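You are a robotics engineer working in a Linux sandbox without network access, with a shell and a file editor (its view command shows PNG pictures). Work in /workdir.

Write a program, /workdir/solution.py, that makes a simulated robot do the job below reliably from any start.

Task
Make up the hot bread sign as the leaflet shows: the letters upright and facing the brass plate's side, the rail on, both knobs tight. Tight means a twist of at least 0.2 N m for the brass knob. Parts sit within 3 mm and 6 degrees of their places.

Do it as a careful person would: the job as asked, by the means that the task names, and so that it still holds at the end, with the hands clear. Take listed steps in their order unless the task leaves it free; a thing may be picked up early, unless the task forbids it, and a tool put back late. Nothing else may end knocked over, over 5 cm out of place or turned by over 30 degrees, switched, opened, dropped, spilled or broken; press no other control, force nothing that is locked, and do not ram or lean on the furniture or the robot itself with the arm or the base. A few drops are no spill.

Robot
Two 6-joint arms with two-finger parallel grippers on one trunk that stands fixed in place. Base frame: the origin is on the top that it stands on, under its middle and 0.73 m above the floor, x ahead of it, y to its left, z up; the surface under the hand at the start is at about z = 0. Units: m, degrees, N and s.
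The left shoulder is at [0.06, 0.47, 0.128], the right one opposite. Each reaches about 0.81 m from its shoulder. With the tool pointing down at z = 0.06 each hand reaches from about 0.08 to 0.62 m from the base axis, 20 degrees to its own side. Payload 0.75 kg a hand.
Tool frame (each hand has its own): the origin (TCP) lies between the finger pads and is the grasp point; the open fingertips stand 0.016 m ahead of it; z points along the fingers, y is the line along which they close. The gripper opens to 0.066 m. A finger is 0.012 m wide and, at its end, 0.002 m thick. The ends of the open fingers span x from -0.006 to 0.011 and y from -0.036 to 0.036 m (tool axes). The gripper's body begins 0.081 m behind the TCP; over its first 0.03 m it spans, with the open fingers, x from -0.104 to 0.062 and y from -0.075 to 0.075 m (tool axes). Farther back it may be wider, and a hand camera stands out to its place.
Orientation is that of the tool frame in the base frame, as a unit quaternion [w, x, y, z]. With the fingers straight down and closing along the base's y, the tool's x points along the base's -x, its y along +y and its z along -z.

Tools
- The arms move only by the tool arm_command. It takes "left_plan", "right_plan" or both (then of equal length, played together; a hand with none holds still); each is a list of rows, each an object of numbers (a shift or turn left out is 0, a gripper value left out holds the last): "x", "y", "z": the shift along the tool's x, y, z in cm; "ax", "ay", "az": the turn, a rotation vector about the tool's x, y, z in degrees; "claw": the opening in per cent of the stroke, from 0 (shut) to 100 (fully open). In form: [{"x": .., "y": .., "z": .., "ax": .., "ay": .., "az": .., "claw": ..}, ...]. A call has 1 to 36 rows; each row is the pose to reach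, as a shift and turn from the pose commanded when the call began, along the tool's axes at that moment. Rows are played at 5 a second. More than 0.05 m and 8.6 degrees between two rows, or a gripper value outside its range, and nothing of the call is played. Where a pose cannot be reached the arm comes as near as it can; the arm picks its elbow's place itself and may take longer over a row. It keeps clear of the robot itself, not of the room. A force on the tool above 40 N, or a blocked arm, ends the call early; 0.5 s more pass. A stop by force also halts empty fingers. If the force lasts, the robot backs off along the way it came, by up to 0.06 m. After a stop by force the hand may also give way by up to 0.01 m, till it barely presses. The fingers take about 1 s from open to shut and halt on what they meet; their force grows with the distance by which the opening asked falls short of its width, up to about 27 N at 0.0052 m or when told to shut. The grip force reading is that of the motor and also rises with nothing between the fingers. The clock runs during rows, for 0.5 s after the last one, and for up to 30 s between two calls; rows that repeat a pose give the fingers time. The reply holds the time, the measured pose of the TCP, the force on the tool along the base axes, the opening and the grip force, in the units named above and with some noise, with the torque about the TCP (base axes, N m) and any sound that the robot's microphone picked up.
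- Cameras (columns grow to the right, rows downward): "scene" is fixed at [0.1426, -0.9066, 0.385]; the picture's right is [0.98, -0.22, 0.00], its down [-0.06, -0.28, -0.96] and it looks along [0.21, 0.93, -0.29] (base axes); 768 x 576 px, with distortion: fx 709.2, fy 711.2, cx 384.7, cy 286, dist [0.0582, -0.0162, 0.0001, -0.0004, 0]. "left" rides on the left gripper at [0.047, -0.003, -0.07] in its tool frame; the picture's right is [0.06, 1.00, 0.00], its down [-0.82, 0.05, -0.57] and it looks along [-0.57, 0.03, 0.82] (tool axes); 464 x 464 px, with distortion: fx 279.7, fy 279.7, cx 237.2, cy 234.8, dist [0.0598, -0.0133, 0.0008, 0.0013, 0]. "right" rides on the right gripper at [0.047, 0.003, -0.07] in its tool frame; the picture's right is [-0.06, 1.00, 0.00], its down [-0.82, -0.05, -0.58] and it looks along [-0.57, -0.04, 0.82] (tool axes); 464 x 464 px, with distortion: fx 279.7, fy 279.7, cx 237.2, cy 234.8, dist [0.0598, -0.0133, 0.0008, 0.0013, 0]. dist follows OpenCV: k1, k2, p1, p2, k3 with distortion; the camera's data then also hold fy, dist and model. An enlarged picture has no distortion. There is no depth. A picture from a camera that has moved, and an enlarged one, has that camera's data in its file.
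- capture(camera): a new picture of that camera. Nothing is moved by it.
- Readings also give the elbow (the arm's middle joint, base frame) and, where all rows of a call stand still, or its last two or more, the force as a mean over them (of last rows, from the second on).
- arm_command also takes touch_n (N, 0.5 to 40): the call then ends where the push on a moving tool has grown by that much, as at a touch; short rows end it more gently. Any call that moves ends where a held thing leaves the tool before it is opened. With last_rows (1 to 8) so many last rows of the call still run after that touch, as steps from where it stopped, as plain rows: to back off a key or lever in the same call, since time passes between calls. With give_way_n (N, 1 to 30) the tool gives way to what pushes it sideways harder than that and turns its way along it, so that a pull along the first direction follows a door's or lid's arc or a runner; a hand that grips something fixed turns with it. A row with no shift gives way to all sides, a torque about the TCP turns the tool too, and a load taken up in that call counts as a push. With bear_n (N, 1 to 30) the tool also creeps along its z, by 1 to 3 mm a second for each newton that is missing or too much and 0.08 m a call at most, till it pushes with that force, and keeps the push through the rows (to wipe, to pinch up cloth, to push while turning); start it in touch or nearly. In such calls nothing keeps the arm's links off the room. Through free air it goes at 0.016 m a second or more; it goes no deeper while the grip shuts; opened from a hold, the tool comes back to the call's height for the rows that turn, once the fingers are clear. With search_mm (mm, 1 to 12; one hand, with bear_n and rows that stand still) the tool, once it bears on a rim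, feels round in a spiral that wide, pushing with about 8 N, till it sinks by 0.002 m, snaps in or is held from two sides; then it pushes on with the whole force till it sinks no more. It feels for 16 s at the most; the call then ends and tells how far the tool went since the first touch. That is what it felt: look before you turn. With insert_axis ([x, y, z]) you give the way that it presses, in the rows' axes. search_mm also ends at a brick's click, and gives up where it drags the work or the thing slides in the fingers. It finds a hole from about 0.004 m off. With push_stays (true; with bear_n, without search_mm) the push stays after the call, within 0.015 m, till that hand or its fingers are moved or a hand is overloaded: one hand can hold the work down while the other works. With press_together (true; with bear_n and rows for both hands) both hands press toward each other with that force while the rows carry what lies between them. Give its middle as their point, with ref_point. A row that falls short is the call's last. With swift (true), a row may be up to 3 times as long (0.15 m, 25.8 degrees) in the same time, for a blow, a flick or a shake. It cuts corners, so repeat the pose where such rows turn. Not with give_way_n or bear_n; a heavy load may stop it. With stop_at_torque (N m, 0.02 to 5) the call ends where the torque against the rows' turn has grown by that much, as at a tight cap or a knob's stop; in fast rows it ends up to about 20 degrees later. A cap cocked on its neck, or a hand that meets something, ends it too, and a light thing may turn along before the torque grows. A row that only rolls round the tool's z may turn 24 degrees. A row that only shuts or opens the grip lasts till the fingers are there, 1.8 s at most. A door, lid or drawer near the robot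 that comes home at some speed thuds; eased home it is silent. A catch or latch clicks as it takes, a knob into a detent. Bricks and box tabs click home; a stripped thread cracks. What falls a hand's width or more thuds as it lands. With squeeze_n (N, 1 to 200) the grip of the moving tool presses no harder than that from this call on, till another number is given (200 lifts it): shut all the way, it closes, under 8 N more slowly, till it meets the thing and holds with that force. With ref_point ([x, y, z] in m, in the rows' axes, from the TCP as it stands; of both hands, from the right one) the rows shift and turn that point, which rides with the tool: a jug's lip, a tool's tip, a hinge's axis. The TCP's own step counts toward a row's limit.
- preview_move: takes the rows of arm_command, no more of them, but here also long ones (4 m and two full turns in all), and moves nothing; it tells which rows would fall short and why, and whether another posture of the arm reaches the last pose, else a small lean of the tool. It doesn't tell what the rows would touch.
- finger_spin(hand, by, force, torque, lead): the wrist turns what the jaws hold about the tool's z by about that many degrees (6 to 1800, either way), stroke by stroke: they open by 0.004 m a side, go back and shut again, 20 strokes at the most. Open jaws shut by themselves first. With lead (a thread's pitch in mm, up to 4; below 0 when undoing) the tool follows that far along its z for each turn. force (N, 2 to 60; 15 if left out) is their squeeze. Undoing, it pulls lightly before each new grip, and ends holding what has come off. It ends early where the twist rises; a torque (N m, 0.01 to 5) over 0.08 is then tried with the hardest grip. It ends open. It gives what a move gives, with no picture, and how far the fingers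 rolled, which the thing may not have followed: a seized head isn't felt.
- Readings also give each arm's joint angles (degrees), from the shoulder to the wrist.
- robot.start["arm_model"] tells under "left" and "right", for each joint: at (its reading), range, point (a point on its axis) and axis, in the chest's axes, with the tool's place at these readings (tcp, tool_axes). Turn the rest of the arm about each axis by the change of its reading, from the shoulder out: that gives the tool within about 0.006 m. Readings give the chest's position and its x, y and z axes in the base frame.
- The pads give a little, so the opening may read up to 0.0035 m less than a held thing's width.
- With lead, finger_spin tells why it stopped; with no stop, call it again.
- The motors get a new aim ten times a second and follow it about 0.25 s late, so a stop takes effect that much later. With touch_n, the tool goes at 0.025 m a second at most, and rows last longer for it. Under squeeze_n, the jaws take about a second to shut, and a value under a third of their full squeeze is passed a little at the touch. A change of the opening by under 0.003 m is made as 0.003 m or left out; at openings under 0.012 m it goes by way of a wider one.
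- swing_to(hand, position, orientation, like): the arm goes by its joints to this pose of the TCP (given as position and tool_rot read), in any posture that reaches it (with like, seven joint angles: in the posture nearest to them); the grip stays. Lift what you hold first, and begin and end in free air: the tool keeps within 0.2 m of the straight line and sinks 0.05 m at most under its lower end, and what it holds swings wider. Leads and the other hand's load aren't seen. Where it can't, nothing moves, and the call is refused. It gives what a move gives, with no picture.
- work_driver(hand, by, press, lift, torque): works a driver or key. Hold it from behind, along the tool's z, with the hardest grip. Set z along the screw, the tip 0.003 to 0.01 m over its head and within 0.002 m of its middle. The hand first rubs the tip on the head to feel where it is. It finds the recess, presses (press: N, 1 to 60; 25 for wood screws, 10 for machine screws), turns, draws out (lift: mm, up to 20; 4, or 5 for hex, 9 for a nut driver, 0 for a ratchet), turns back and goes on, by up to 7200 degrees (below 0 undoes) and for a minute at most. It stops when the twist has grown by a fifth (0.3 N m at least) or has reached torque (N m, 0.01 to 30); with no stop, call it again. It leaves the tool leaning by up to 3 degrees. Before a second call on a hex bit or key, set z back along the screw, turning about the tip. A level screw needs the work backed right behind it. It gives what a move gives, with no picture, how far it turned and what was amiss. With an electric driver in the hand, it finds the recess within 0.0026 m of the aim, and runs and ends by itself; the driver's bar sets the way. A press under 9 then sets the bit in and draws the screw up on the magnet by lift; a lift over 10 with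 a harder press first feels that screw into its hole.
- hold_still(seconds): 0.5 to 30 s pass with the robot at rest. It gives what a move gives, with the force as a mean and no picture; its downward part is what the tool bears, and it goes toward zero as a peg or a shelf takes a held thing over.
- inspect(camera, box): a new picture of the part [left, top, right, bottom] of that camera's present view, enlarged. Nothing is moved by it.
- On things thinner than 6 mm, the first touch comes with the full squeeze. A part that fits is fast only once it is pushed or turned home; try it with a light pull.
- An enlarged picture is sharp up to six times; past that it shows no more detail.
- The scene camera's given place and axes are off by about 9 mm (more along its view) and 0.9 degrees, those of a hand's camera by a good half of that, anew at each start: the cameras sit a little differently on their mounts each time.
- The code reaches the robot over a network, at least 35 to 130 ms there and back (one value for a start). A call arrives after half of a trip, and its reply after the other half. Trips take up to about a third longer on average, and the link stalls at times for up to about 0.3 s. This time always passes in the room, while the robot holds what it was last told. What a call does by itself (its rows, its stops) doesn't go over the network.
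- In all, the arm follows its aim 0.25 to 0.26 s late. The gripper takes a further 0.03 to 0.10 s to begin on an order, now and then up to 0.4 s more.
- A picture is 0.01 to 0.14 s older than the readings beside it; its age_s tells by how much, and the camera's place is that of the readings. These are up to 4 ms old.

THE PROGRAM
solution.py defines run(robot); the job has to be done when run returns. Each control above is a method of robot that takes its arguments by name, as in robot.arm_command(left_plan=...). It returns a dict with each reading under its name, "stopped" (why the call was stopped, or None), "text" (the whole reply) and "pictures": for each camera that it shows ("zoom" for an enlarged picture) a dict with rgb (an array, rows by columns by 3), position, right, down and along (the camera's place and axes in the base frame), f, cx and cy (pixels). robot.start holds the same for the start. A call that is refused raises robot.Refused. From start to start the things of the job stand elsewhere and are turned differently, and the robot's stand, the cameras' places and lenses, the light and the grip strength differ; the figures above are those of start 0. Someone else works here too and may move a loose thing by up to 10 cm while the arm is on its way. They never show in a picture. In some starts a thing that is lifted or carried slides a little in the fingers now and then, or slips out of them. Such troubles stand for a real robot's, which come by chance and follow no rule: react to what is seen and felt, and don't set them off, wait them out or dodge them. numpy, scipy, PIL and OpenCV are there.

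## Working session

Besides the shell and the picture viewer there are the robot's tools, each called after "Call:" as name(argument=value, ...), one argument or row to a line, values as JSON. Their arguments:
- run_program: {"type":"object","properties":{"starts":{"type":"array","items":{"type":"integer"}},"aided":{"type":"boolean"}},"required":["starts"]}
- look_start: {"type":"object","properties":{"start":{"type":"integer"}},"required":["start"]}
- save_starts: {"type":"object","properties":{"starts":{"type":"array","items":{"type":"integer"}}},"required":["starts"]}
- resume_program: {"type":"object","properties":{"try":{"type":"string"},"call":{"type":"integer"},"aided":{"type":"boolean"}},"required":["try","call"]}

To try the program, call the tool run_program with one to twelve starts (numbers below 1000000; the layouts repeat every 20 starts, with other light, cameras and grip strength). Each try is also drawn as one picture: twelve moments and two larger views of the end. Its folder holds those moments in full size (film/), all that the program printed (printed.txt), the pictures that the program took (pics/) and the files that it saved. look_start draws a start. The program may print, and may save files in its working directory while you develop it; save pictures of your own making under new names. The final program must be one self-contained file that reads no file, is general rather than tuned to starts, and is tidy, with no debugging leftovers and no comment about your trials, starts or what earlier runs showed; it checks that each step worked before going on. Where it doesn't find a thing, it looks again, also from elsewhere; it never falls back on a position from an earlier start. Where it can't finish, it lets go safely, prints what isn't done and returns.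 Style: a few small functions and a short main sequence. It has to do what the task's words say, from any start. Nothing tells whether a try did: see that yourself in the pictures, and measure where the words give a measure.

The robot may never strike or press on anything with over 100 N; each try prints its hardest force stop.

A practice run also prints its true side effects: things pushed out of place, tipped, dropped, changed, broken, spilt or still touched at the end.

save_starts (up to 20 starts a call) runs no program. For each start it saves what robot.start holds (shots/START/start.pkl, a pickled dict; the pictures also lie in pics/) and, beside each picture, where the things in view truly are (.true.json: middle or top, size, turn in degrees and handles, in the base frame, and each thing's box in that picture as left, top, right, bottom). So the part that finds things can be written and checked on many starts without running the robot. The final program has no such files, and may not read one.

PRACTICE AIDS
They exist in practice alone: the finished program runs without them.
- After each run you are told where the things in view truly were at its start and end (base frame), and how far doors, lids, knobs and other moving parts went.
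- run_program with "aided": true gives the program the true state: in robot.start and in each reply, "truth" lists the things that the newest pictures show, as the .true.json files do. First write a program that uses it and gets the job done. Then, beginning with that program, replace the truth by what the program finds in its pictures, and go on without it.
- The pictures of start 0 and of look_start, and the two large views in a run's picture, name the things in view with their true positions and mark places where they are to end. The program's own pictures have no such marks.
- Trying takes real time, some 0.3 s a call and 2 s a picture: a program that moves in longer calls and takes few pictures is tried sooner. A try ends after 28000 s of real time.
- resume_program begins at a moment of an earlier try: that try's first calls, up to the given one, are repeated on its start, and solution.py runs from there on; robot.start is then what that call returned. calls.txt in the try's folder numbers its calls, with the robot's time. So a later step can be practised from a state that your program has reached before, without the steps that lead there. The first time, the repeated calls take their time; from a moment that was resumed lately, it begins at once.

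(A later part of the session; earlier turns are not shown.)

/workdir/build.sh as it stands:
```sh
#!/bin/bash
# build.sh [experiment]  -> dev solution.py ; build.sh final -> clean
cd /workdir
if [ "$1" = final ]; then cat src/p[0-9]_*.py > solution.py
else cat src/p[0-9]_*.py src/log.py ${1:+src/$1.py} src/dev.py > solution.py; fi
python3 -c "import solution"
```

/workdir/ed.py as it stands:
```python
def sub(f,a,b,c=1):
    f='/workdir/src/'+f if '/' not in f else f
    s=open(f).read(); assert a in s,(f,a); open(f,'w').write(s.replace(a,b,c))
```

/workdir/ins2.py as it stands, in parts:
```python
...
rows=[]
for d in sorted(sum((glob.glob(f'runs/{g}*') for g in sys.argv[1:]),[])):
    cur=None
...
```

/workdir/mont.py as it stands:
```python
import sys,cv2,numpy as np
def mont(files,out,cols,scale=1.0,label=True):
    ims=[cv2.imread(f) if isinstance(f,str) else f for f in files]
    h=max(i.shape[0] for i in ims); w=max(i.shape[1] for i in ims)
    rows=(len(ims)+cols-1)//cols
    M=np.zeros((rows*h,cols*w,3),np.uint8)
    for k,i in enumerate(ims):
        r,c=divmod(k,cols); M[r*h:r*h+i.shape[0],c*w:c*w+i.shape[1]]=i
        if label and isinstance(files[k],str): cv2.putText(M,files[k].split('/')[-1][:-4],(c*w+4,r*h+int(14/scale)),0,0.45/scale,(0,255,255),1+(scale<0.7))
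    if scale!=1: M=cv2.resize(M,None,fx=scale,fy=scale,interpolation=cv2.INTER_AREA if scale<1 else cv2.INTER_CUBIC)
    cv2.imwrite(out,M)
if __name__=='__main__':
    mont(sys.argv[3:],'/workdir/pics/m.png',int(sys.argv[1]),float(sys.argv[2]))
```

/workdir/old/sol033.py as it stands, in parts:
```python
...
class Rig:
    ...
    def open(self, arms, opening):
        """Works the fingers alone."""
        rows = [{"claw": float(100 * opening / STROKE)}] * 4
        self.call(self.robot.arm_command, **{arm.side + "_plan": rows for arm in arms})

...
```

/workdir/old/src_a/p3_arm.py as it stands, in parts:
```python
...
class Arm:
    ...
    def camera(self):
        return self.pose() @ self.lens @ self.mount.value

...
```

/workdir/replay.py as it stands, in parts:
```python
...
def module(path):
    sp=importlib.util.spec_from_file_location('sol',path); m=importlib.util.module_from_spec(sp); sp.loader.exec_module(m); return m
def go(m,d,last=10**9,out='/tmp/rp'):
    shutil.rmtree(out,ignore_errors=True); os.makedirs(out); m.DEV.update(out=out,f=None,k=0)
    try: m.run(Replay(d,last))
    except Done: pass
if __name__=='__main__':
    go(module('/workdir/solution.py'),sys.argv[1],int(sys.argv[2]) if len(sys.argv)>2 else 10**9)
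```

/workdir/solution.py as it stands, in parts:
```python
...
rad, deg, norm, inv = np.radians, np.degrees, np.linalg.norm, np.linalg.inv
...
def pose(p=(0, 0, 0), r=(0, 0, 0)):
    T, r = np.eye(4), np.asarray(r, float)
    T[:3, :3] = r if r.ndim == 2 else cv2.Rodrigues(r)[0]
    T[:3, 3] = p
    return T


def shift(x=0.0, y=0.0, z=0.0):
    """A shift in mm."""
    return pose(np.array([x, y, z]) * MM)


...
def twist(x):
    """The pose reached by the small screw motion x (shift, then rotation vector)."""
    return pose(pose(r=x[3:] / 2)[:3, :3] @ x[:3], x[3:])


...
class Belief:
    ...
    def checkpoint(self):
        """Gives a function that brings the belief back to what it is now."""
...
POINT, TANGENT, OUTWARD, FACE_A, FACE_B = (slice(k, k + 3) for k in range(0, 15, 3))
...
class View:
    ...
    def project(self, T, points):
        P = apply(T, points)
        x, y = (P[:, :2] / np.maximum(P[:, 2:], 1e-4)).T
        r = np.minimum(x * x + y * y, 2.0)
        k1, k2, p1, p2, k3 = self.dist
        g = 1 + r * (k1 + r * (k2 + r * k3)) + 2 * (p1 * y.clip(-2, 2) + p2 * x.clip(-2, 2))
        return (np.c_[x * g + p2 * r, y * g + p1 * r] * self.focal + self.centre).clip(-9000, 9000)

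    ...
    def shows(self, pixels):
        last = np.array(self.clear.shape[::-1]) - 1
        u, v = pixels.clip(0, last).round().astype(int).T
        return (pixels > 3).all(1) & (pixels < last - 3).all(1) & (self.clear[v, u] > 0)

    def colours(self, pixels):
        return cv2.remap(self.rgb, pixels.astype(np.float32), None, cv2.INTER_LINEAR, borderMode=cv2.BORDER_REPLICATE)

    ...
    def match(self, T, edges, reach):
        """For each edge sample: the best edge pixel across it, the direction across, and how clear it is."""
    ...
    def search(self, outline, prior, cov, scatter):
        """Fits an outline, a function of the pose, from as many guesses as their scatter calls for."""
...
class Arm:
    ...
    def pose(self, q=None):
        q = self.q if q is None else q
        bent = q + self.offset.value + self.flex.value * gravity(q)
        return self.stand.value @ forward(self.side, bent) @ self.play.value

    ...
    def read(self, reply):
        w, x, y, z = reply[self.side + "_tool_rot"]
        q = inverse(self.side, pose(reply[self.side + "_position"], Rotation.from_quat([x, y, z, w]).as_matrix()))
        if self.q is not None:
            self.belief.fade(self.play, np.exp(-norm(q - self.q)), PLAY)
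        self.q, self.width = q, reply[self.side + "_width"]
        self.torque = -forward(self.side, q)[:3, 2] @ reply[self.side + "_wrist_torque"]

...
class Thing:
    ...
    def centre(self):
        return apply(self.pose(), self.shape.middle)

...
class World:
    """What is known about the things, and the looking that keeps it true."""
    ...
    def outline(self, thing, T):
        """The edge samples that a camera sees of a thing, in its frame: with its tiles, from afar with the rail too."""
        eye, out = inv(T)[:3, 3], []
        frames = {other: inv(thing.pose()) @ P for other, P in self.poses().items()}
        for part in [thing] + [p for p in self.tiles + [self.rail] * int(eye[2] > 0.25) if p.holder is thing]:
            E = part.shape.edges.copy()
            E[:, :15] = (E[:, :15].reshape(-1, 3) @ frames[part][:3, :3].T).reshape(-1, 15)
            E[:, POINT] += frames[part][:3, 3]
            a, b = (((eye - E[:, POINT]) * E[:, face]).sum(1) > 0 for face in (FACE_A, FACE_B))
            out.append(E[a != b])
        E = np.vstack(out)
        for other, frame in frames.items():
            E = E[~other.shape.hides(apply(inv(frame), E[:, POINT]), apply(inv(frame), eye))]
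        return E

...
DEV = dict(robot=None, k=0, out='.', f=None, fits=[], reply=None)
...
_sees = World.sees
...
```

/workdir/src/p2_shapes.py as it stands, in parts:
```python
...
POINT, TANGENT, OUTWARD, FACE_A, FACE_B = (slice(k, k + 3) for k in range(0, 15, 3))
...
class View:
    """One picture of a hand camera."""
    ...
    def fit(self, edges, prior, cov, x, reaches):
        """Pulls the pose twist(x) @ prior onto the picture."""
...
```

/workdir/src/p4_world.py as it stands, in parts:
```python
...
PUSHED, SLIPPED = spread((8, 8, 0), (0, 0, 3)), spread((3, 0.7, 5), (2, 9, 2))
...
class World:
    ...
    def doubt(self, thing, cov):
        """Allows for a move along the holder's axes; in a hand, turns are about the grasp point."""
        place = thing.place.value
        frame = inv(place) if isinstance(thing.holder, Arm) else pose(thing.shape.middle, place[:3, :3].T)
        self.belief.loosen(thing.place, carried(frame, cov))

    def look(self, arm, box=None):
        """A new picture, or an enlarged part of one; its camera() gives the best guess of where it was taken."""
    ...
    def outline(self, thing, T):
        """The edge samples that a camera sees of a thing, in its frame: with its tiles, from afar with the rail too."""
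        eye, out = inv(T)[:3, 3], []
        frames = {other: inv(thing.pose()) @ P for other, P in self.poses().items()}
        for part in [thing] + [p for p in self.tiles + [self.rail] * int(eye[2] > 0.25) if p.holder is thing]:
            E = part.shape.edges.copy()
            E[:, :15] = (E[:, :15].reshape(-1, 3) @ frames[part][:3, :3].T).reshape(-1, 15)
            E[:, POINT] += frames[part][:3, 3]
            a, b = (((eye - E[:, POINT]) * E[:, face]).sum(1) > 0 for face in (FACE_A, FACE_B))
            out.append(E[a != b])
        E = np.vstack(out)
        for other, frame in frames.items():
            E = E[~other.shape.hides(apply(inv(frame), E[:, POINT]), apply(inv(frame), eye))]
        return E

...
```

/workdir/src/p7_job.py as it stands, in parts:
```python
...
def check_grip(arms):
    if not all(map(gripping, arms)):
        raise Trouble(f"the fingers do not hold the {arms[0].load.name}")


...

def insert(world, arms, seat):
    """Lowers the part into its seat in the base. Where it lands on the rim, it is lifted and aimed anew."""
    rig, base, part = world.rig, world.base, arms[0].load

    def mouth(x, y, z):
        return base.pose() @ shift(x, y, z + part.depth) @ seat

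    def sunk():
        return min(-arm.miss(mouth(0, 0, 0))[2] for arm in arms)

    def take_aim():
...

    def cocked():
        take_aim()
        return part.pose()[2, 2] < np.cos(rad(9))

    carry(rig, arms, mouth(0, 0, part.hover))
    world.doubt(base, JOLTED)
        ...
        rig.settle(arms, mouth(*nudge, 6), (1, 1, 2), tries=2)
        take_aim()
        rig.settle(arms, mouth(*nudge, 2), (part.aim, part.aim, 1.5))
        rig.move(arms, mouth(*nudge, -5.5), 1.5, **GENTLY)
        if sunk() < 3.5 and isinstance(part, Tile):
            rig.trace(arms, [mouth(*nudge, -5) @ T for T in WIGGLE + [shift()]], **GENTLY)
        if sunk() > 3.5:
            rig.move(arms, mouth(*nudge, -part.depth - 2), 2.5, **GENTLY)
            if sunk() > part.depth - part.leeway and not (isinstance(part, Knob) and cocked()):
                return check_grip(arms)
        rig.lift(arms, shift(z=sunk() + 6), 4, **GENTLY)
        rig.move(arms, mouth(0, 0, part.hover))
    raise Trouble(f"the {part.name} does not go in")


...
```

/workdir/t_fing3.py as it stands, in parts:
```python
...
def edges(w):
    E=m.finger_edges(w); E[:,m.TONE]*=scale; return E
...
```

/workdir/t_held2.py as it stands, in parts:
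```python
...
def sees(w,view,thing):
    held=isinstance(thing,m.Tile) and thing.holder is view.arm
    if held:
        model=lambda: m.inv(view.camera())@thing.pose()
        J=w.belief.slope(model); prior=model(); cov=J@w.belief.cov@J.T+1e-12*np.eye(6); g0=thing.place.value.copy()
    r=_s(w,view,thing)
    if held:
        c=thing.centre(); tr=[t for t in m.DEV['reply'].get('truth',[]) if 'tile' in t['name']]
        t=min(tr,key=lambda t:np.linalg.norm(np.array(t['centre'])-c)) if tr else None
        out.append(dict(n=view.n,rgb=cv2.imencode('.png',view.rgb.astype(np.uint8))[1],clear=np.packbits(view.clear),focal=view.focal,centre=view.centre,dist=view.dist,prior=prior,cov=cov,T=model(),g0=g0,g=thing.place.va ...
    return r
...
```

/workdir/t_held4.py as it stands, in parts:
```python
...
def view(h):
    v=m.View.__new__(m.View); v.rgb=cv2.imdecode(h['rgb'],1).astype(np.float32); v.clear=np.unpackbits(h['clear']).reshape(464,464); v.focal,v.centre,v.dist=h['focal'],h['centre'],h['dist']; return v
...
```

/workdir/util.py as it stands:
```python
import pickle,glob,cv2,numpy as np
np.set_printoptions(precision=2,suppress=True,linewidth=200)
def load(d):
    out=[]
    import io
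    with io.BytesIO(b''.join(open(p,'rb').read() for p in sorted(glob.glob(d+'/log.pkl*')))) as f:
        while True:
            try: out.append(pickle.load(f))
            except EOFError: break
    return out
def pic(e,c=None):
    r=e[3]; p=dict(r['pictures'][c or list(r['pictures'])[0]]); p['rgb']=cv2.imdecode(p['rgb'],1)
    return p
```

```bash
cd /workdir && python - <<'EOF'
import cv2
from mont import mont
F=['runs/045_start286/f813.jpg','runs/045_start219/f812.jpg','runs/045_start219/f817.jpg']
mont([cv2.imread(f)[60:620,250:690] for f in F],'pics/m.png',3,1.2)
EOF
```

```text
(no output)
```

View /workdir/pics/m.png

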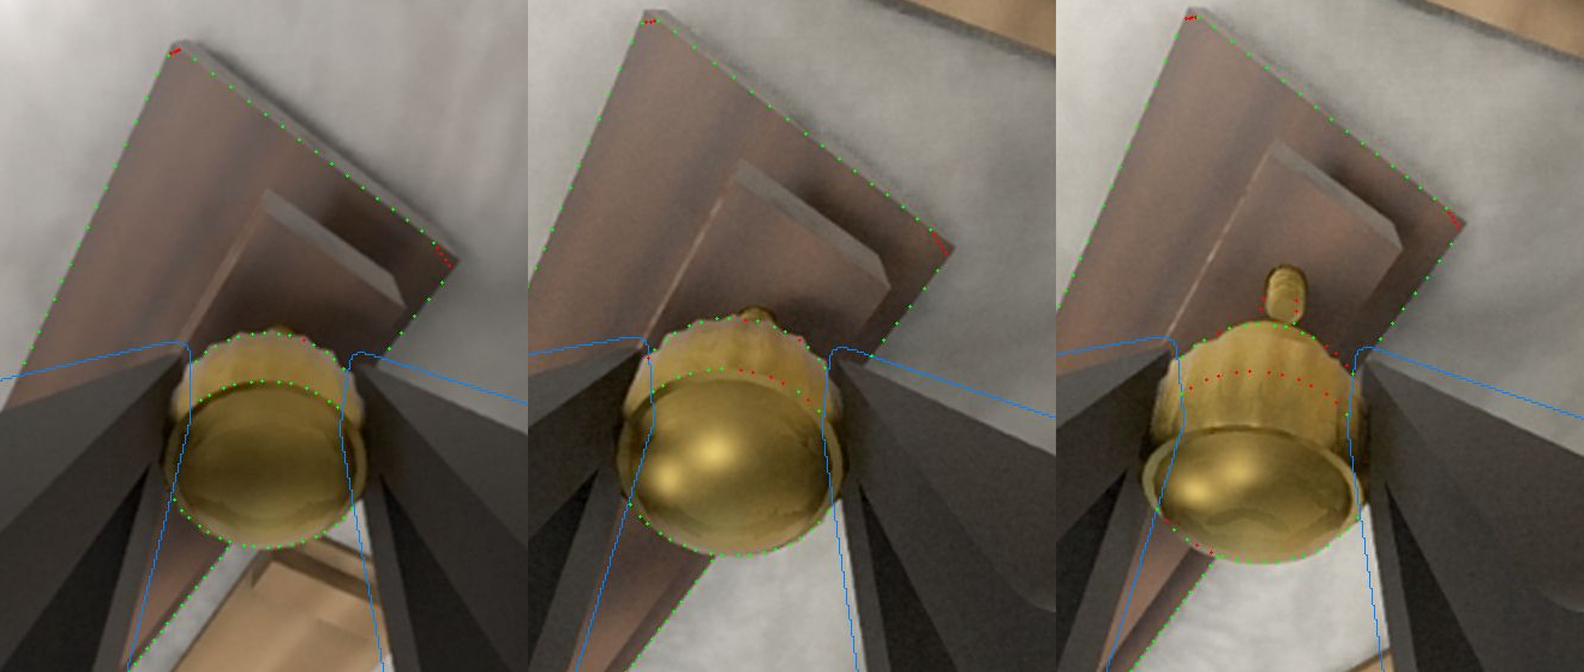

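```bash
cd /workdir && sed -n '1,20p' src/p2_shapes.py; sed -n '/^class View/,$p' src/p2_shapes.py; cat rel1.py
```

```text
# ---------------------------------------------------------------- shapes (sizes in mm)

# Two ways in which the colour may change outward across an edge, each as weights of red, green and blue.
WOOD, HOLE = (-0.2, 0.6, 0.6, -2.0, 1.5, 0.7), (-1.8, 1.3, 0.9, 1.0, -0.3, -1.0)
IVORY, BRASS = (-2.0, -1.0, 4.1, 0.0, -0.7, -0.7), (-0.3, -1.35, 1.8, 0.0, -1.0, 0.0)
DARK, BLACK, PAPER = (0.5, 0.3, 0.2) * 2, (0.2, 0.12, 0.08) * 2, (-0.5, -0.5, -0.3) * 2
POINT, TANGENT, OUTWARD, FACE_A, FACE_B = (slice(k, k + 3) for k in range(0, 15, 3))
TONE = slice(15, 21)


def edge(a, b, outward, faces, tone, step):
    """Samples along an edge. It shows where just one of its two faces looks toward the camera."""
    a, b = np.array(a, float), np.array(b, float)
    count = max(1, round(norm((b - a) / step)))
    points = a + np.outer((np.arange(count) + 0.7) / (count + 0.4), b - a)
    return np.c_[points * MM, np.tile([*(b - a) / norm(b - a), *outward, *faces[0], *faces[1], *tone], (count, 1))]


class View:
    """One picture of a hand camera."""

    def __init__(self, picture):
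        self.rgb = picture["rgb"].astype(np.float32)
        self.focal = np.array([picture["f"], picture.get("fy", picture["f"])])
        self.centre = np.array([picture["cx"], picture["cy"]])
        self.dist = picture.get("dist", np.zeros(5))
        axes = np.array([picture["right"], picture["down"], picture["along"]]).T
        self.reading = pose(picture["position"], Rotation.from_matrix(axes).as_matrix())
        self.clear = np.ones(self.rgb.shape[:2], np.uint8)

    def project(self, T, points):
        P = apply(T, points)
        x, y = (P[:, :2] / np.maximum(P[:, 2:], 1e-4)).T
        r = np.minimum(x * x + y * y, 2.0)
        k1, k2, p1, p2, k3 = self.dist
        g = 1 + r * (k1 + r * (k2 + r * k3)) + 2 * (p1 * y.clip(-2, 2) + p2 * x.clip(-2, 2))
        return (np.c_[x * g + p2 * r, y * g + p1 * r] * self.focal + self.centre).clip(-9000, 9000)

    def blank(self, image, T, corners):
        """Zeroes the pixels that a convex body covers, with a margin."""
        ahead = corners[apply(T, corners)[:, 2] > 0.005]
        if len(ahead):
            outline = cv2.convexHull(self.project(T, ahead).astype(np.int32))
            cv2.fillConvexPoly(image, outline, 0)
            cv2.polylines(image, [outline], True, 0, 6)

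    def shows(self, pixels):
        last = np.array(self.clear.shape[::-1]) - 1
        u, v = pixels.clip(0, last).round().astype(int).T
        return (pixels > 3).all(1) & (pixels < last - 3).all(1) & (self.clear[v, u] > 0)

    def colours(self, pixels):
        return cv2.remap(self.rgb, pixels.astype(np.float32), None, cv2.INTER_LINEAR, borderMode=cv2.BORDER_REPLICATE)

    def tints(self):
        """Hue and saturation of each pixel, with the marble top as white."""
        logs = np.log(cv2.GaussianBlur(self.rgb, (0, 0), 1) + 6)
        near = logs[:len(logs) // 3].reshape(-1, 3)
        red, green, blue = np.moveaxis(logs - np.median(near[near[:, 1] >= np.median(near[:, 1])], 0), 2, 0)
        return deg(np.arctan2(green - blue, red - green)), np.hypot(green - blue, red - green) + 1e-6

    def match(self, T, edges, reach):
        """For each edge sample: the best edge pixel across it, the direction across, and how clear it is."""
        pixels = self.project(T, edges[:, POINT])
        along, out = (self.project(T, edges[:, POINT] + 1e-4 * edges[:, k]) - pixels for k in (TANGENT, OUTWARD))
        along /= norm(along, axis=1, keepdims=True) + 1e-12
        across = along[:, ::-1] * (-1, 1)
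        across[(across * out).sum(1) < 0] *= -1
        steps = np.arange(-reach - 2, reach + 2.1, 0.5)
        line = pixels[:, None] + steps[:, None] * across[:, None]
        rgb = sum(self.colours(line + k * along[:, None]) for k in (-1, 0, 1)) / 3
        v = rgb @ edges[:, TONE].reshape(-1, 2, 3).transpose(0, 2, 1)
        rise = (v[:, 3:-1] + v[:, 4:] - v[:, 1:-3] - v[:, :-4]).max(2) / 3
        before, at, after = rise[:, :-2], rise[:, 1:-1], rise[:, 2:]
        strength = np.minimum(at / (rgb[:, 3:-3].mean(2) + 12), 0.25) * ((at >= before) & (at > after))
        best = np.arange(len(edges)), (strength * np.exp(-0.5 * (steps[3:-3] / reach) ** 2)).argmax(1)
        fine = 0.25 * (after - before)[best] / np.maximum((2 * at - before - after)[best], 1e-6)
        offset = steps[3:-3][best[1]] + fine.clip(-0.5, 0.5)
        return pixels + offset[:, None] * across, across, ((strength[best] - 0.02) / 0.06).clip(0, 1)

    def fit(self, edges, prior, cov, x, reaches):
        """Pulls the pose twist(x) @ prior onto the picture."""
        stiffness = inv(cov)
        for reach in reaches:
            seen = edges[self.shows(self.project(twist(x) @ prior, edges[:, POINT]))]
            if len(seen) < 10:
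                return NO_FIT
            hits, across, clarity = self.match(twist(x) @ prior, seen, reach)

            def gaps(y):
                return ((self.project(twist(y) @ prior, seen[:, POINT]) - hits) * across).sum(1)

            r, step = gaps(x), np.zeros(6)
            J = np.array([(gaps(x + d) - r) / 1e-5 for d in np.eye(6) * 1e-5]).T
            for softness in (1, 0.5, 0.3, 0.25):
                weight = 0.5 * clarity / (1 + ((r + J @ step) / max(softness * reach, 1.0)) ** 2) ** 2
                information = (J.T * weight) @ J
                step = -np.linalg.solve(information + stiffness, J.T @ (weight * r) + stiffness @ x)
            x = x + step
        expected = apply(prior, seen[:, POINT])
        found = clarity * (np.abs(r + J @ step) < np.maximum(1.2, ROUGH * self.focal[0] / expected[:, 2]))
        crosswise = np.abs(seen[:, TANGENT][:, 0]) < 0.7
        share = min(found.mean(), found[crosswise].mean() + 0.25 if crosswise.sum() > 9 else 1)
        moved = norm(apply(twist(x), expected) - expected, axis=1).mean()
        return Fit(share - 0.002 * x @ stiffness @ x, len(seen), moved, x, information)

    def search(self, outline, prior, cov, scatter):
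        """Fits an outline, a function of the pose, from as many guesses as their scatter calls for."""
        edges = outline(prior)
        pixels = self.project(prior, edges[:, POINT])
        seen = self.shows(pixels)
        if seen.sum() < 10:
            return NO_FIT
        guesses = np.random.default_rng(0).normal(size=(120, 6)) @ np.linalg.cholesky(scatter).T
        guesses[0] = 0
        blur = np.mean([norm(self.project(twist(x) @ prior, edges[seen, POINT]) - pixels[seen], axis=1)
                        for x in guesses[1:9]])
        thinned = edges[::1 + seen.sum() // 200]
        best = max((self.fit(thinned, prior, cov, x, (10, 6, 3) if blur > 3 else (5, 3))
                    for x in guesses[:1 + int(blur**2 / 4)]), key=evidence)
        for reach in (32, 20, 12) if blur > 6 else ():
            best = max(best, self.fit(thinned, prior, cov, best.x, (reach, reach, 10, 6, 3)), key=evidence)
        return self.fit(outline(twist(best.x) @ prior), prior, cov, best.x, (4, 3, 2))
import glob,collections,numpy as np
R=collections.defaultdict(list)
for f in glob.glob('runs/034_*/dev.txt'):
    for l in open(f):
        if ' REL ' in l or l.startswith('REL'):
            w=l.split(); i=w.index('REL')
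            R[int(w[i+2])].append((f[5:17],w[0],w[i+1],[float(x) for x in w[i+3:]]))
for v in sorted(R):
    a=np.array([r[3] for r in R[v]])
    print(v,len(a),'tilt>3:',(a[:,:3]>3).sum(0),'tilt>8',(a[:,:3]>8).sum(0),'tilt>30',(a[:,:3]>30).sum(0),'moved mean',a[:,4:].mean(0).round(2),'sd',a[:,4:].std(0).round(2), 'max', abs(a[:,4:]).max(0))
    for r in R[v]:
        if max(r[3][:3])>3 or min(r[3][:3])<0: print('    ',r)
```

```bash
cd /workdir && export OMP_NUM_THREADS=1 OPENBLAS_NUM_THREADS=1; cp old/final039.py solution.py; cat > t_graze.py <<'EOF'
import sys,re,glob,os,types
from replay import *
from multiprocessing import Pool
def job(a):
    d,g,names=a; out=f"/tmp/gz/{g}_{'-'.join(names)}_{d[5:]}"
    if not os.path.exists(out+'/done'):
        src=open(d+'/solution.py').read()
        old="E[:, face]).sum(1) > 0 for face"; assert old in src
        src=src.replace(old,f"E[:, face]).sum(1) > {g} * (part.name in {names}) * norm(eye - E[:, POINT], axis=1) for face")
        m=types.ModuleType('sol'); exec(src,m.__dict__); m.overlay=lambda *a,**k:None; m.print=lambda *a:None
        try: go(m,d,out=out)
        except Exception as e: print(d,g,'ERR',repr(e))
        open(out+'/done','w')
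    return out
def stats(outs):
    R={'tile':[],'rail':[],'knob':[]}; S=[]; last=[]
    for o in outs:
        for l in open(o+'/dev.txt'):
            m=re.search(r'let go at \[(.*?)\]',l)
            if m:
                p=[float(x) for x in m[1].split()]
                if abs(p[1])<5:
                    if p[2]>85: R['knob'].append((abs(p[0])-192,p[1]))
                    elif p[2]>60: R['rail'].append(p[:2])
                    elif p[2]>10: R['tile'].append((min((p[0]-x for x in(-155,-119,-83,-25,11,47,83,119,155)),key=abs),p[1]))
            m=re.search(r'(sees|MISSES) base (\S+)/',l)
            if m: S.append(float(m[2]))
        last.append(int(l.split()[0]))
    return ' '.join(f"{k} {len(v)} rms{np.sqrt(np.mean(np.square(v),0)).round(2)} max{np.abs(v).max(0).round(1)}" for k,v in R.items())+f' share {np.mean(S):.3f} n{len(S)} calls {sum(last)}'
if __name__=='__main__':
    D=sorted(sum((glob.glob(f'runs/{g}*') for g in sys.argv[1].split(',')),[]))
    with Pool(2) as P:
        for g in sys.argv[3:]: print(g,stats(P.map(job,[(d,float(g),sys.argv[2].split(',')) for d in D],1)),flush=True)
EOF
timeout 3000 python t_graze.py 045,038 base 0 0.2 > /tmp/gz.txt 2>&1; cat /tmp/gz.txt
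```

```text
runs/038_start201 0.0 ERR TypeError("job.<locals>.<lambda>() got an unexpected keyword argument 'file'")
runs/038_start203 0.0 ERR TypeError("job.<locals>.<lambda>() got an unexpected keyword argument 'file'")
runs/038_start209 0.0 ERR TypeError("job.<locals>.<lambda>() got an unexpected keyword argument 'file'")
runs/038_start213 0.0 ERR TypeError("job.<locals>.<lambda>() got an unexpected keyword argument 'file'")
runs/038_start215 0.0 ERR TypeError("job.<locals>.<lambda>() got an unexpected keyword argument 'file'")
runs/038_start218 0.0 ERR TypeError("job.<locals>.<lambda>() got an unexpected keyword argument 'file'")
runs/045_start152 0.0 ERR TypeError("job.<locals>.<lambda>() got an unexpected keyword argument 'file'")
runs/045_start219 0.0 ERR TypeError("job.<locals>.<lambda>() got an unexpected keyword argument 'file'")
runs/045_start266 0.0 ERR TypeError("job.<locals>.<lambda>() got an unexpected keyword argument 'file'")
runs/038_start202 0.0 ERR TypeError("job.<locals>.<lambda>() got an unexpected keyword argument 'file'")
runs/038_start205 0.0 ERR TypeError("job.<locals>.<lambda>() got an unexpected keyword argument 'file'")
runs/038_start206 0.0 ERR TypeError("job.<locals>.<lambda>() got an unexpected keyword argument 'file'")
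runs/038_start211 0.0 ERR TypeError("job.<locals>.<lambda>() got an unexpected keyword argument 'file'")
runs/038_start217 0.0 ERR TypeError("job.<locals>.<lambda>() got an unexpected keyword argument 'file'")
runs/038_start219 0.0 ERR TypeError("job.<locals>.<lambda>() got an unexpected keyword argument 'file'")
runs/045_start183 0.0 ERR TypeError("job.<locals>.<lambda>() got an unexpected keyword argument 'file'")
runs/045_start246 0.0 ERR TypeError("job.<locals>.<lambda>() got an unexpected keyword argument 'file'")
runs/045_start286 0.0 ERR TypeError("job.<locals>.<lambda>() got an unexpected keyword argument 'file'")
Traceback (most recent call last):
  File "/workdir/t_graze.py", line 33, in <module>
    for g in sys.argv[3:]: print(g,stats(P.map(job,[(d,float(g),sys.argv[2].split(',')) for d in D],1)),flush=True)
                                   ~~~~~^^^^^^^^^^^^^^^^^^^^^^^^^^^^^^^^^^^^^^^^^^^^^^^^^^^^^^^^^^^^^^^
  File "/workdir/t_graze.py", line 28, in stats
    last.append(int(l.split()[0]))
                    ^
UnboundLocalError: cannot access local variable 'l' where it is not associated with a value
```

```bash
cd /workdir && export OMP_NUM_THREADS=1 OPENBLAS_NUM_THREADS=1; rm -rf /tmp/gz; sed -i 's/; m.print=lambda \*a:None//' t_graze.py; timeout 3000 python t_graze.py 045,038 base 0 0.2 > /tmp/gz.txt 2>&1; tail -12 /tmp/gz.txt
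```

```text
Still running in the background as job /tmp/bash_jobs.1000/3ae9dd5e0040 (pid 8364).
```

```bash
cut -c1-260 /tmp/gz.txt | sort | uniq -c | tail -20
```

```text
      1 Setback: the fingers do not hold the tile
      1 Setback: the knob has slipped in the fingers
      3 Setback: the knob is no longer where it was
      2 Setback: the left camera does not see the base
      1 Setback: the rail is no longer where it was
      1 Setback: the tile has slipped in the fingers
      1 diverged at 120
      1 diverged at 127
      1 diverged at 173
      1 diverged at 234
      1 diverged at 300
      1 diverged at 305
      1 diverged at 307
      2 diverged at 44
      1 diverged at 49
      1 diverged at 497
      1 diverged at 563
      1 diverged at 59
      1 diverged at 626
      1 diverged at 840
```

```bash
cd /workdir && export OMP_NUM_THREADS=1 OPENBLAS_NUM_THREADS=1; grep rms /tmp/gz.txt; cat > t_graze2.py <<'EOF'
"""Collects, for base side faces seen at a small angle, the colour just inside the top edge, on the face and outside."""
import sys,re,glob,os,types,pickle
from replay import *
from multiprocessing import Pool
def job(d):
    m=types.ModuleType('sol'); exec(open(d+'/solution.py').read(),m.__dict__); m.overlay=lambda *a,**k:None
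    R=[]; sees0=m.World.sees
    def sees(w,view,thing):
        r=sees0(w,view,thing)
        if r and thing is w.base and len(view.rgb)==464:
            T=m.inv(view.camera())@thing.pose(); eye=m.inv(T)[:3,3]
            if eye[2]<.26:
                E=w.outline(thing,T); E=E[(abs(E[:,2]-.0014)<1e-4)]
                for ax,s in((0,1),(0,-1),(1,1),(1,-1)):
                    F=E[abs(E[:,ax]*s-(.212,.038)[ax])<1e-4]
                    if not len(F): continue
                    F=F[view.shows(view.project(T,F[:,:3]))]
                    if len(F)<8: continue
                    G=F.copy(); G[:,2]=m.BASE_TOP/1000
                    pb,pt=view.project(T,F[:,:3]),view.project(T,G[:,:3])
                    M=F.copy(); M[:,2]=(F[:,2]+G[:,2])/2
                    h,n,c=view.match(T,M,10); wd=((pb-pt)*n).sum(1); pos=((h-pt)*n).sum(1)
                    cos=np.median((eye[ax]-F[:,ax])*s/np.linalg.norm(eye-F[:,:3],axis=1))
                    st=np.arange(-14,14.1,.5); prof=view.colours(((pb+pt)/2)[:,None]+st[:,None]*n[:,None]).mean(0)
                    R.append((d,view.n,ax,cos,np.median(wd),np.median(pos),prof,getattr(view.arm.load,'name','')))
        return r
    m.World.sees=sees
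    go(m,d,out='/tmp/gz2/'+d[5:]); return R
if __name__=='__main__':
    D=sorted(sum((glob.glob(f'runs/{g}*') for g in sys.argv[1].split(',')),[]))
    with Pool(2) as P: R=sum(P.map(job,D,1),[])
    pickle.dump(R,open('/tmp/gz2.pkl','wb')); print(len(R))
EOF
timeout 570 python t_graze2.py 045,038_start20 2>&1 | tail -3
```

```text
0 tile 153 rms[0.49 0.27] max[1.4 0.7] rail 17 rms[0.59 0.37] max[1.5 0.7] knob 35 rms[0.59 0.54] max[2.  1.3] share 0.870 n1195 calls 17270
0.2 tile 82 rms[0.62 0.26] max[2.3 0.7] rail 7 rms[0.58 0.27] max[1.3 0.5] knob 7 rms[102.04   0.43] max[191.4   0.7] share 0.898 n642 calls 6688
Setback: the knob is no longer where it was
Setback: the knob is no longer where it was
222
```

```bash
cd /workdir && python - <<'EOF'
import pickle,numpy as np,cv2
R=sorted(pickle.load(open('/tmp/gz2.pkl','rb')),key=lambda r:(r[2],r[3]))
for ax in(0,1):
  for a,b in zip((0,.04,.08,.12,.16,.2,.25,.3,.4),(.04,.08,.12,.16,.2,.25,.3,.4,1)):
    S=[r for r in R if r[2]==ax and a<=r[3]<b]
    if S: print(ax,a,len(S),'width',np.mean([r[4] for r in S]).round(1),'pos/width',np.percentile([r[5]/r[4] for r in S],(10,50,90)).round(2),{k:sum(r[7]==k for r in S) for k in {r[7] for r in S}})
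S=[r for r in R if r[3]<.4]
im=np.array([r[6] for r in S]).transpose(1,0,2); im=cv2.resize((255*(im/255)**.7).astype(np.uint8),None,fx=7,fy=4,interpolation=0)
for i,r in enumerate(S):
    for s in(-1,1): cv2.circle(im,(i*7+3,int((28.5+s*r[4])*4)),1,(0,255,0),-1)
    if i%8==0: cv2.putText(im,f'{r[3]:.2f}',(i*7,12),0,.4,(255,255,0))
cv2.imwrite('pics/m.png',im[...,::-1])
EOF
```

```text
0 0 13 width 1.0 pos/width [0.73 1.08 1.82] {'knob': 7, 'tile': 5, 'rail': 1}
0 0.04 13 width 3.6 pos/width [0.12 0.91 0.98] {'knob': 5, 'rail': 8}
0 0.08 29 width 5.3 pos/width [0.8  0.97 0.99] {'knob': 29}
0 0.12 21 width 8.3 pos/width [0.01 0.07 1.  ] {'knob': 15, 'rail': 6}
0 0.16 9 width 10.7 pos/width [0.04 0.97 0.98] {'knob': 6, 'rail': 3}
0 0.2 2 width 17.5 pos/width [0.02 0.03 0.05] {'knob': 2}
0 0.25 1 width 19.8 pos/width [0.03 0.03 0.03] {'knob': 1}
1 0 29 width 1.7 pos/width [0.6  1.   1.21] {'knob': 29}
1 0.04 11 width 3.4 pos/width [0.9  0.96 1.06] {'knob': 10, 'tile': 1}
1 0.08 5 width 9.2 pos/width [0.5  0.88 0.93] {'tile': 5}
1 0.16 9 width 11.3 pos/width [0.1  0.36 0.8 ] {'tile': 9}
1 0.2 6 width 13.5 pos/width [0.29 0.51 0.95] {'knob': 2, 'tile': 4}
1 0.25 11 width 17.7 pos/width [0.37 0.83 0.86] {'knob': 1, 'tile': 10}
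1 0.3 7 width 23.6 pos/width [0.51 0.78 0.9 ] {'knob': 1, 'tile': 6}
1 0.4 56 width 32.9 pos/width [0.32 0.35 0.64] {'knob': 2, 'tile': 54}
```

View /workdir/pics/m.png

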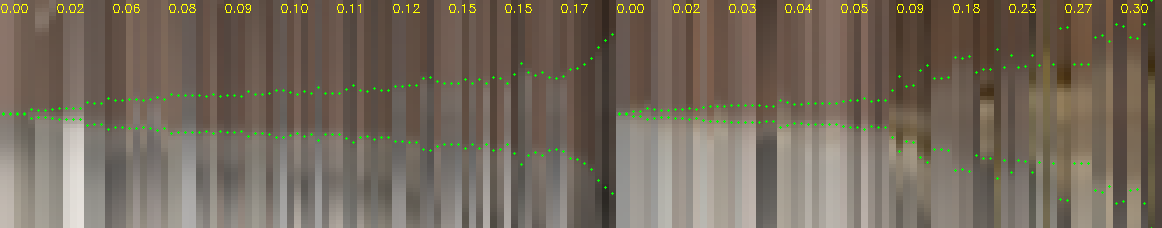

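```bash
cd /workdir && export OMP_NUM_THREADS=1 OPENBLAS_NUM_THREADS=1; grep -n "^def merit" -A12 src/p2_shapes.py; cat > t_tilt.py <<'EOF'
import sys,re,glob,os,types,pickle,time,inspect,textwrap
from replay import *
from multiprocessing import Pool
def job(d):
    src=open(d+'/solution.py').read()
    m=types.ModuleType('sol'); exec(src,m.__dict__); m.overlay=lambda *a,**k:None
    s=textwrap.dedent(src[src.index('    def search(self'):src.index('(4, 3, 2))')+10])
    s=s.replace('self.fit(thinned, prior, cov, x, (10','self.fit(outline(twist(x) @ prior), prior, cov, x, (10').replace('self.fit(thinned, prior, cov, best.x','self.fit(outline(twist(best.x) @ prior), prior, cov, best.x')
    exec(s,m.__dict__); old=m.View.search
    R=[]; sees0=m.World.sees
    def sees(w,view,thing):
        held=isinstance(thing,m.Knob) and isinstance(thing.holder,m.Arm)
        alt=None
        if held and w.fit(view,thing)[0].share<.85:
            undo=w.belief.checkpoint(); m.View.search=m.search; m.DEV['quiet']=True; m.DEV['fits']=[]; t=time.time()
            m._sees(w,view,thing); alt=(round(np.degrees(np.arccos(thing.pose()[2,2]))),m.DEV['fits'][-1],round(time.time()-t,1)); m.View.search=old; m.DEV['quiet']=False; undo()
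        r=sees0(w,view,thing)
        if alt:
            rb=m.DEV['robot']; tr=[t['tilt'] for t in rb.L[rb.i][3]['truth'] if 'knob' in t['name'] and np.linalg.norm(t['centre']-thing.centre())<.03]
            R.append(f"{view.n} true{tr} old {np.degrees(np.arccos(thing.pose()[2,2])):.0f} {m.DEV['fits'][:2]} new {alt}".replace("'",''))
        return r
    m.World.sees=sees
    go(m,d,out='/tmp/gz2/'+d[5:]); return d,R
if __name__=='__main__':
    with Pool(2) as P:
        for d,R in P.map(job,['runs/'+a for a in sys.argv[1:]],1): print(d,*R,sep='\n ')
EOF
timeout 570 python t_tilt.py 045_start152 045_start219 045_start266 038_start219 2>&1 | tail -50
```

```text
171:def merit(fit):
172-    """The farther a fit lies from what was expected, the better it has to be."""
173-    return fit.share - min(0.2, 20 * fit.moved)
174-
175-
176-class View:
177-    """One picture of a hand camera."""
178-
179-    def __init__(self, picture):
180-        self.rgb = picture["rgb"].astype(np.float32)
181-        self.focal = np.array([picture["f"], picture.get("fy", picture["f"])])
182-        self.centre = np.array([picture["cx"], picture["cy"]])
183-        self.dist = picture.get("dist", np.zeros(5))
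runs/045_start152
runs/045_start219
 587 true[7] old 8 [0.75/45, 0.98/55] new (8, 0.98/55, 0.5)
 817 true[18] old 3 [0.75/44, 0.76/44] new (3, 0.90/55, 0.5)
 820 true[21] old 1 [0.75/44, 0.87/55] new (1, 0.87/55, 0.5)
 824 true[21] old 1 [0.73/44, 0.74/45] new (1, 0.88/55, 0.5)
 883 true[90] old 93 [0.74/81, 0.74/78] new (93, 0.82/80, 0.6)
 888 true[91] old 93 [0.79/80, 0.82/80] new (93, 0.83/81, 0.5)
 890 true[91] old 93 [0.78/80, 0.79/80] new (93, 0.80/77, 0.5)
 923 true[90] old 91 [0.83/88, 0.83/88] new (91, 0.83/88, 0.6)
 933 true[45] old 45 [0.83/46, 0.80/45] new (45, 0.86/43, 0.3)
runs/045_start266
 843 true[6] old 7 [0.74/43, 1.00/54] new (7, 1.00/56, 0.4)
 860 true[10] old 1 [0.56/54, 0.67/58] new (1, 0.68/56, 0.4)
 862 true[10] old 0 [0.62/53, 0.71/57] new (2, 0.70/57, 0.4)
 871 true[11] old 12 [0.57/52, 0.73/58] new (12, 0.73/58, 0.4)
 873 true[1] old 1 [0.72/59, 0.72/59] new (1, 0.72/59, 0.5)
 878 true[0] old 3 [0.69/60, 0.80/59] new (3, 0.80/59, 0.5)
runs/038_start219
 782 true[13] old 1 [0.83/45, 0.85/45] new (1, 0.87/55, 0.5)
 784 true[13] old 1 [0.82/45, 0.87/54] new (1, 0.87/55, 0.5)
 789 true[12] old 0 [0.84/45, 0.84/45] new (0, 0.91/54, 0.5)
 791 true[12] old 0 [0.80/45, 0.86/54] new (0, 0.87/53, 0.5)
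```

```bash
cd /workdir && export OMP_NUM_THREADS=1 OPENBLAS_NUM_THREADS=1; python - <<'EOF'
s=open('t_tilt.py').read()
s=s.replace("if held and w.fit(view,thing)[0].share<.85:","if held:").replace("m.View.search=m.search;","m.View.search=m.search; w.doubt(thing,m.SLIPPED);")
s=s.replace('''f"{view.n} true{tr} old {np.degrees(np.arccos(thing.pose()[2,2])):.0f} {m.DEV['fits'][:2]} new {alt}".replace("'",'')''','''f"{tr[0] if tr else '-'}/{np.degrees(np.arccos(thing.pose()[2,2])):.0f}/{alt[0]}"''').replace("sep='\\n '","sep=' '")
open('t_tilt2.py','w').write(s)
EOF
timeout 575 python t_tilt2.py $(cd runs; ls -d 045* 038_start2[01][1379]) 2>&1 | grep runs; sed -n '/^class Thing/,/^class Rack/p' src/p4_world.py
```

```text
runs/038_start201 0/1/1 1/0/3 1/1/2 0/0/3 1/1/3 0/0/4 1/1/4 0/1/1 1/1/1
runs/038_start203 0/0/1 0/1/1 0/0/1 0/0/1 1/1/2 0/0/1
runs/038_start209 0/0/0 0/1/1 1/0/4 0/0/0 0/0/0 0/0/1
runs/038_start211 0/1/1 0/0/1 0/1/1 0/0/0 1/0/1 0/0/1
runs/038_start213 0/0/1 0/0/1 0/0/1 0/1/1 1/1/1 1/1/1
runs/038_start217 0/0/1 0/1/1 1/0/1 0/0/0 0/0/1 1/1/1
runs/038_start219 0/0/0 0/1/1 1/0/1 0/0/1 0/4/5 4/4/3 13/1/13 13/1/13 12/0/12 12/0/11
runs/045_start152
runs/045_start183 1/0/1 1/1/2 1/1/1 0/1/1 0/1/1 0/0/0 0/0/2 0/1/1
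runs/045_start219 0/0/0 0/0/1 0/0/1 7/8/8 1/0/0 0/0/0 0/0/1 0/1/5 0/0/5 18/3/18 21/1/21 21/1/20 90/93/91 91/93/92 91/93/92 90/91/91 45/45/45 45/45/43 1/0/1 1/0/1 0/0/0 1/1/1 0/1/1 0/1/0
runs/045_start246 0/1/1 1/1/1 0/1/1 0/1/1 0/0/1 0/2/2 1/0/0 7/1/7 7/7/7 11/1/11 11/1/12 20/20/20 1/0/1 6/5/7 2/1/1 0/0/0
runs/045_start266 0/0/0 0/2/2 1/1/1 0/1/2 1/0/4 0/1/1 0/0/0 6/7/7 1/0/0 1/1/1 1/1/1 10/1/10 10/0/10 11/12/12 1/1/1 0/3/3
runs/045_start286 0/0/1 0/0/0 0/0/1 0/1/1 0/0/4 1/1/1 0/0/1 10/11/11 1/0/0 6/1/7 5/6/6 7/1/8 6/1/7 14/1/15 15/0/17 14/15/15 2/1/1 6/1/6 5/4/5 0/1/2
class Thing:
    """Something on the table (no holder), in another thing or in a hand.

    It is sought as a patch (length, width and height above the table) of its tint (hue, the hue's spread,
    saturation). Its rests are the poses in which it may lie there, leaning by so many degrees. Its flips look the
    same but for a mark on one face; marked() rates a picture of that face, above 1 where the mark is there.
    A small part that has gone astray may also lie in one of its tumbles, askew or on top of something.
    """
    name, shape, lean, flips, tumbles = "robot", FIXTURES, 0.05, [], []
    least_share, oriented, astray = 0.65, True, False

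    def __init__(self):
        self.holder, self.place, self.last_pose, self.failed_holds = None, Unknown(None), None, []

    def pose(self):
        return self.holder.pose() @ self.place.value if self.holder else self.place.value

    def centre(self):
        return apply(self.pose(), self.shape.middle)

    def root(self):
        return self.holder if isinstance(self.holder, Thing) else self

    def known(self):
        return self.root().place.value is not None

    def stances(self, place):
        return [place @ rest for rest in self.rests + (self.tumbles if self.astray else [])]

    def slack(self, mm, degrees):
        """The covariance of its pose where it lies on the table, shifted and turned by about so much."""
        return spread((mm, mm, 0.2 + rad(self.lean) * self.shape.size[0] / 4 / MM), (self.lean, self.lean, degrees))


class Base(Thing):
    name, shape, tint, patch = "base", BASE, (30, 12, 0.32), (424, 80, 22)
    rests = flips = [turn(), turn(z=180)]
    face, face_size, oriented = shift(0, -38, 14.5), (170, 26), False

    def stances(self, place):
        """Once its front is known, it may be pushed about but is not turned round."""
        return [T for T in super().stances(place) if not self.oriented or T[:3, 0] @ self.last_pose[:3, 0] > 0]

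    def marked(self, rgb):
        red, green, blue = np.log(rgb + 6).T
        yellow = 2 * green - red - blue
        return (np.median(yellow[70:-70, 14:-14]) - np.median(yellow[np.r_[:20, -20:0], 14:-14])) / 0.15


class Rack(Thing):
```

```bash
cd /workdir && grep -n "depth, leeway" src/p4_world.py && python - <<'EOF'
from ed import sub
sub('p7_job.py', '''    def cocked():
        take_aim()
        return part.pose()[2, 2] < np.cos(rad(9))

''', '')
sub('p7_job.py', '''def insert(world, arms, seat):
''', '''def cocked(world, arm, knob):
    """Whether a push has tipped the knob in the fingers instead of taking it onto its post."""
    world.doubt(knob, SLIPPED)
    return not world.sees(world.look(arm), knob) or knob.pose()[2, 2] < np.cos(rad(9))


def insert(world, arms, seat):
''')
sub('p7_job.py', '''            if sunk() > part.depth - part.leeway and not (isinstance(part, Knob) and cocked()):
                return check_grip(arms)
''', '''        home = sunk() > part.depth - part.leeway
        tipped = isinstance(part, Knob) and cocked(world, arms[0], part)
        if home and not tipped:
            return check_grip(arms)
''')
sub('p2_shapes.py', '''        thinned = edges[::1 + seen.sum() // 200]
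        best = max((self.fit(thinned, prior, cov, x, (10, 6, 3) if blur > 3 else (5, 3))
                    for x in guesses[:1 + int(blur**2 / 4)]), key=evidence)
        for reach in (32, 20, 12) if blur > 6 else ():
            best = max(best, self.fit(thinned, prior, cov, best.x, (reach, reach, 10, 6, 3)), key=evidence)
        return self.fit(outline(twist(best.x) @ prior), prior, cov, best.x, (4, 3, 2))
''', '''
        def trial(x, reaches, stride=1 + seen.sum() // 200):
            return self.fit(outline(twist(x) @ prior)[::stride], prior, cov, x, reaches)

        best = max((trial(x, (10, 6, 3) if blur > 3 else (5, 3)) for x in guesses[:1 + int(blur**2 / 4)]), key=evidence)
        for reach in (32, 20, 12) if blur > 6 else ():
            best = max(best, trial(best.x, (reach, reach, 10, 6, 3)), key=evidence)
        return trial(best.x, (4, 3, 2), stride=1)
''')
sub('p4_world.py', '''    A small part that has gone astray may also lie in one of its tumbles, askew or on top of something.
    """
''', '''    A small part that has gone astray may also lie in one of its tumbles, askew or on top of something.
    A face seen at less than its glancing angle mirrors the table and so is not part of the outline.
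    """
''')
sub('p4_world.py', 'least_share, oriented, astray = 0.65, True, False', 'least_share, glancing, oriented, astray = 0.65, 0, True, False')
sub('p4_world.py', '''    face, face_size, oriented = shift(0, -38, 14.5), (170, 26), False
''', '''    face, face_size, oriented, glancing = shift(0, -38, 14.5), (170, 26), False, 13
''')
sub('p4_world.py', '''            a, b = (((eye - E[:, POINT]) * E[:, face]).sum(1) > 0 for face in (FACE_A, FACE_B))
''', '''            rays = (eye - E[:, POINT]) / norm(eye - E[:, POINT], axis=1, keepdims=True)
            a, b = ((rays * E[:, face]).sum(1) > np.sin(rad(part.glancing)) for face in (FACE_A, FACE_B))
''')
EOF
./build.sh && export OMP_NUM_THREADS=1 OPENBLAS_NUM_THREADS=1 && cat > /tmp/pf.py <<'EOF'
import sys,time; sys.path.insert(0,'/workdir')
from replay import *
for p in ('runs/045_start286/solution.py','solution.py'):
    m=module(p); m.overlay=lambda *a,**k:None; t=time.time(); go(m,'runs/045_start286',130); print(p,round(time.time()-t,1),m.DEV['robot'].n)
EOF
python /tmp/pf.py; sed -n '/^def mark/,/^class Shape/p' src/p2_shapes.py;  sed -n '/    def hides/,/^$/p' src/p2_shapes.py
```

```text
118:    hover, aim, depth, leeway = 55, 0.45, BASE_TOP - SLOT_FLOOR, 4
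144:    lift, depth, leeway = shift(-40, 0, 120), POST_TIP - POST_SHOULDER, 2.5
164:    depth, leeway, looseness = 5.5, 2, spread((0.3, 0.2, 0.5), (0.7, 3, 0.3))
runs/045_start286/solution.py 15.8 130
solution.py 20.5 130
def mark(corners, normal, tone, step=3, rim=False):
    """A closed outline on a face. A rim shows only where the wall below it does."""
    corners, out = np.array(corners, float), []
    for a, b in zip(corners, np.roll(corners, 1, 0)):
        outward = np.cross(b - a, normal) / norm(b - a)
        outward *= np.sign(outward @ (a - corners.mean(0)))
        out.append(edge(a, b, outward, (6 * outward - normal if rim else normal, (0, 0, 0)), tone, step))
    return np.vstack(out)


def box(x, y, z):
    return list(product(x, y, z))


def oblong(x, y, z, half_x, half_y):
    return [(x + i * half_x, y + j * half_y, z) for i, j in ((-1, -1), (1, -1), (1, 1), (-1, 1))]


def rings(x, *profile, count=24):
    return [(x + r * np.cos(a), r * np.sin(a), z) for r, z in profile for a in np.arange(count) * 2 * np.pi / count]


class Shape:
    def hides(self, points, eye):
        hidden = np.zeros(len(points), bool)
        for planes in self.solids:
            start, end = (p @ planes[:, :3].T + planes[:, 3] + 0.2 * MM for p in (points, eye))
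            crossing = start / (start - end + 1e-12)
            hidden |= np.where(end < start, crossing, 0).max(1) < np.where(end < start, 1, crossing).min(1)
        return hidden
```

```bash
cd /workdir && grep -n "BASE_TOP.*=" src/p2_shapes.py | head -2; awk 'length>120' src/p*.py | wc -l
```

```text
87:POST_X, BASE_TOP, SLOT_FLOOR, POST_SHOULDER, RAIL_TOP, POST_TIP, REST_TOP = 192, 28, 16, 69.5, 85.5, 96.5, 18
0
```

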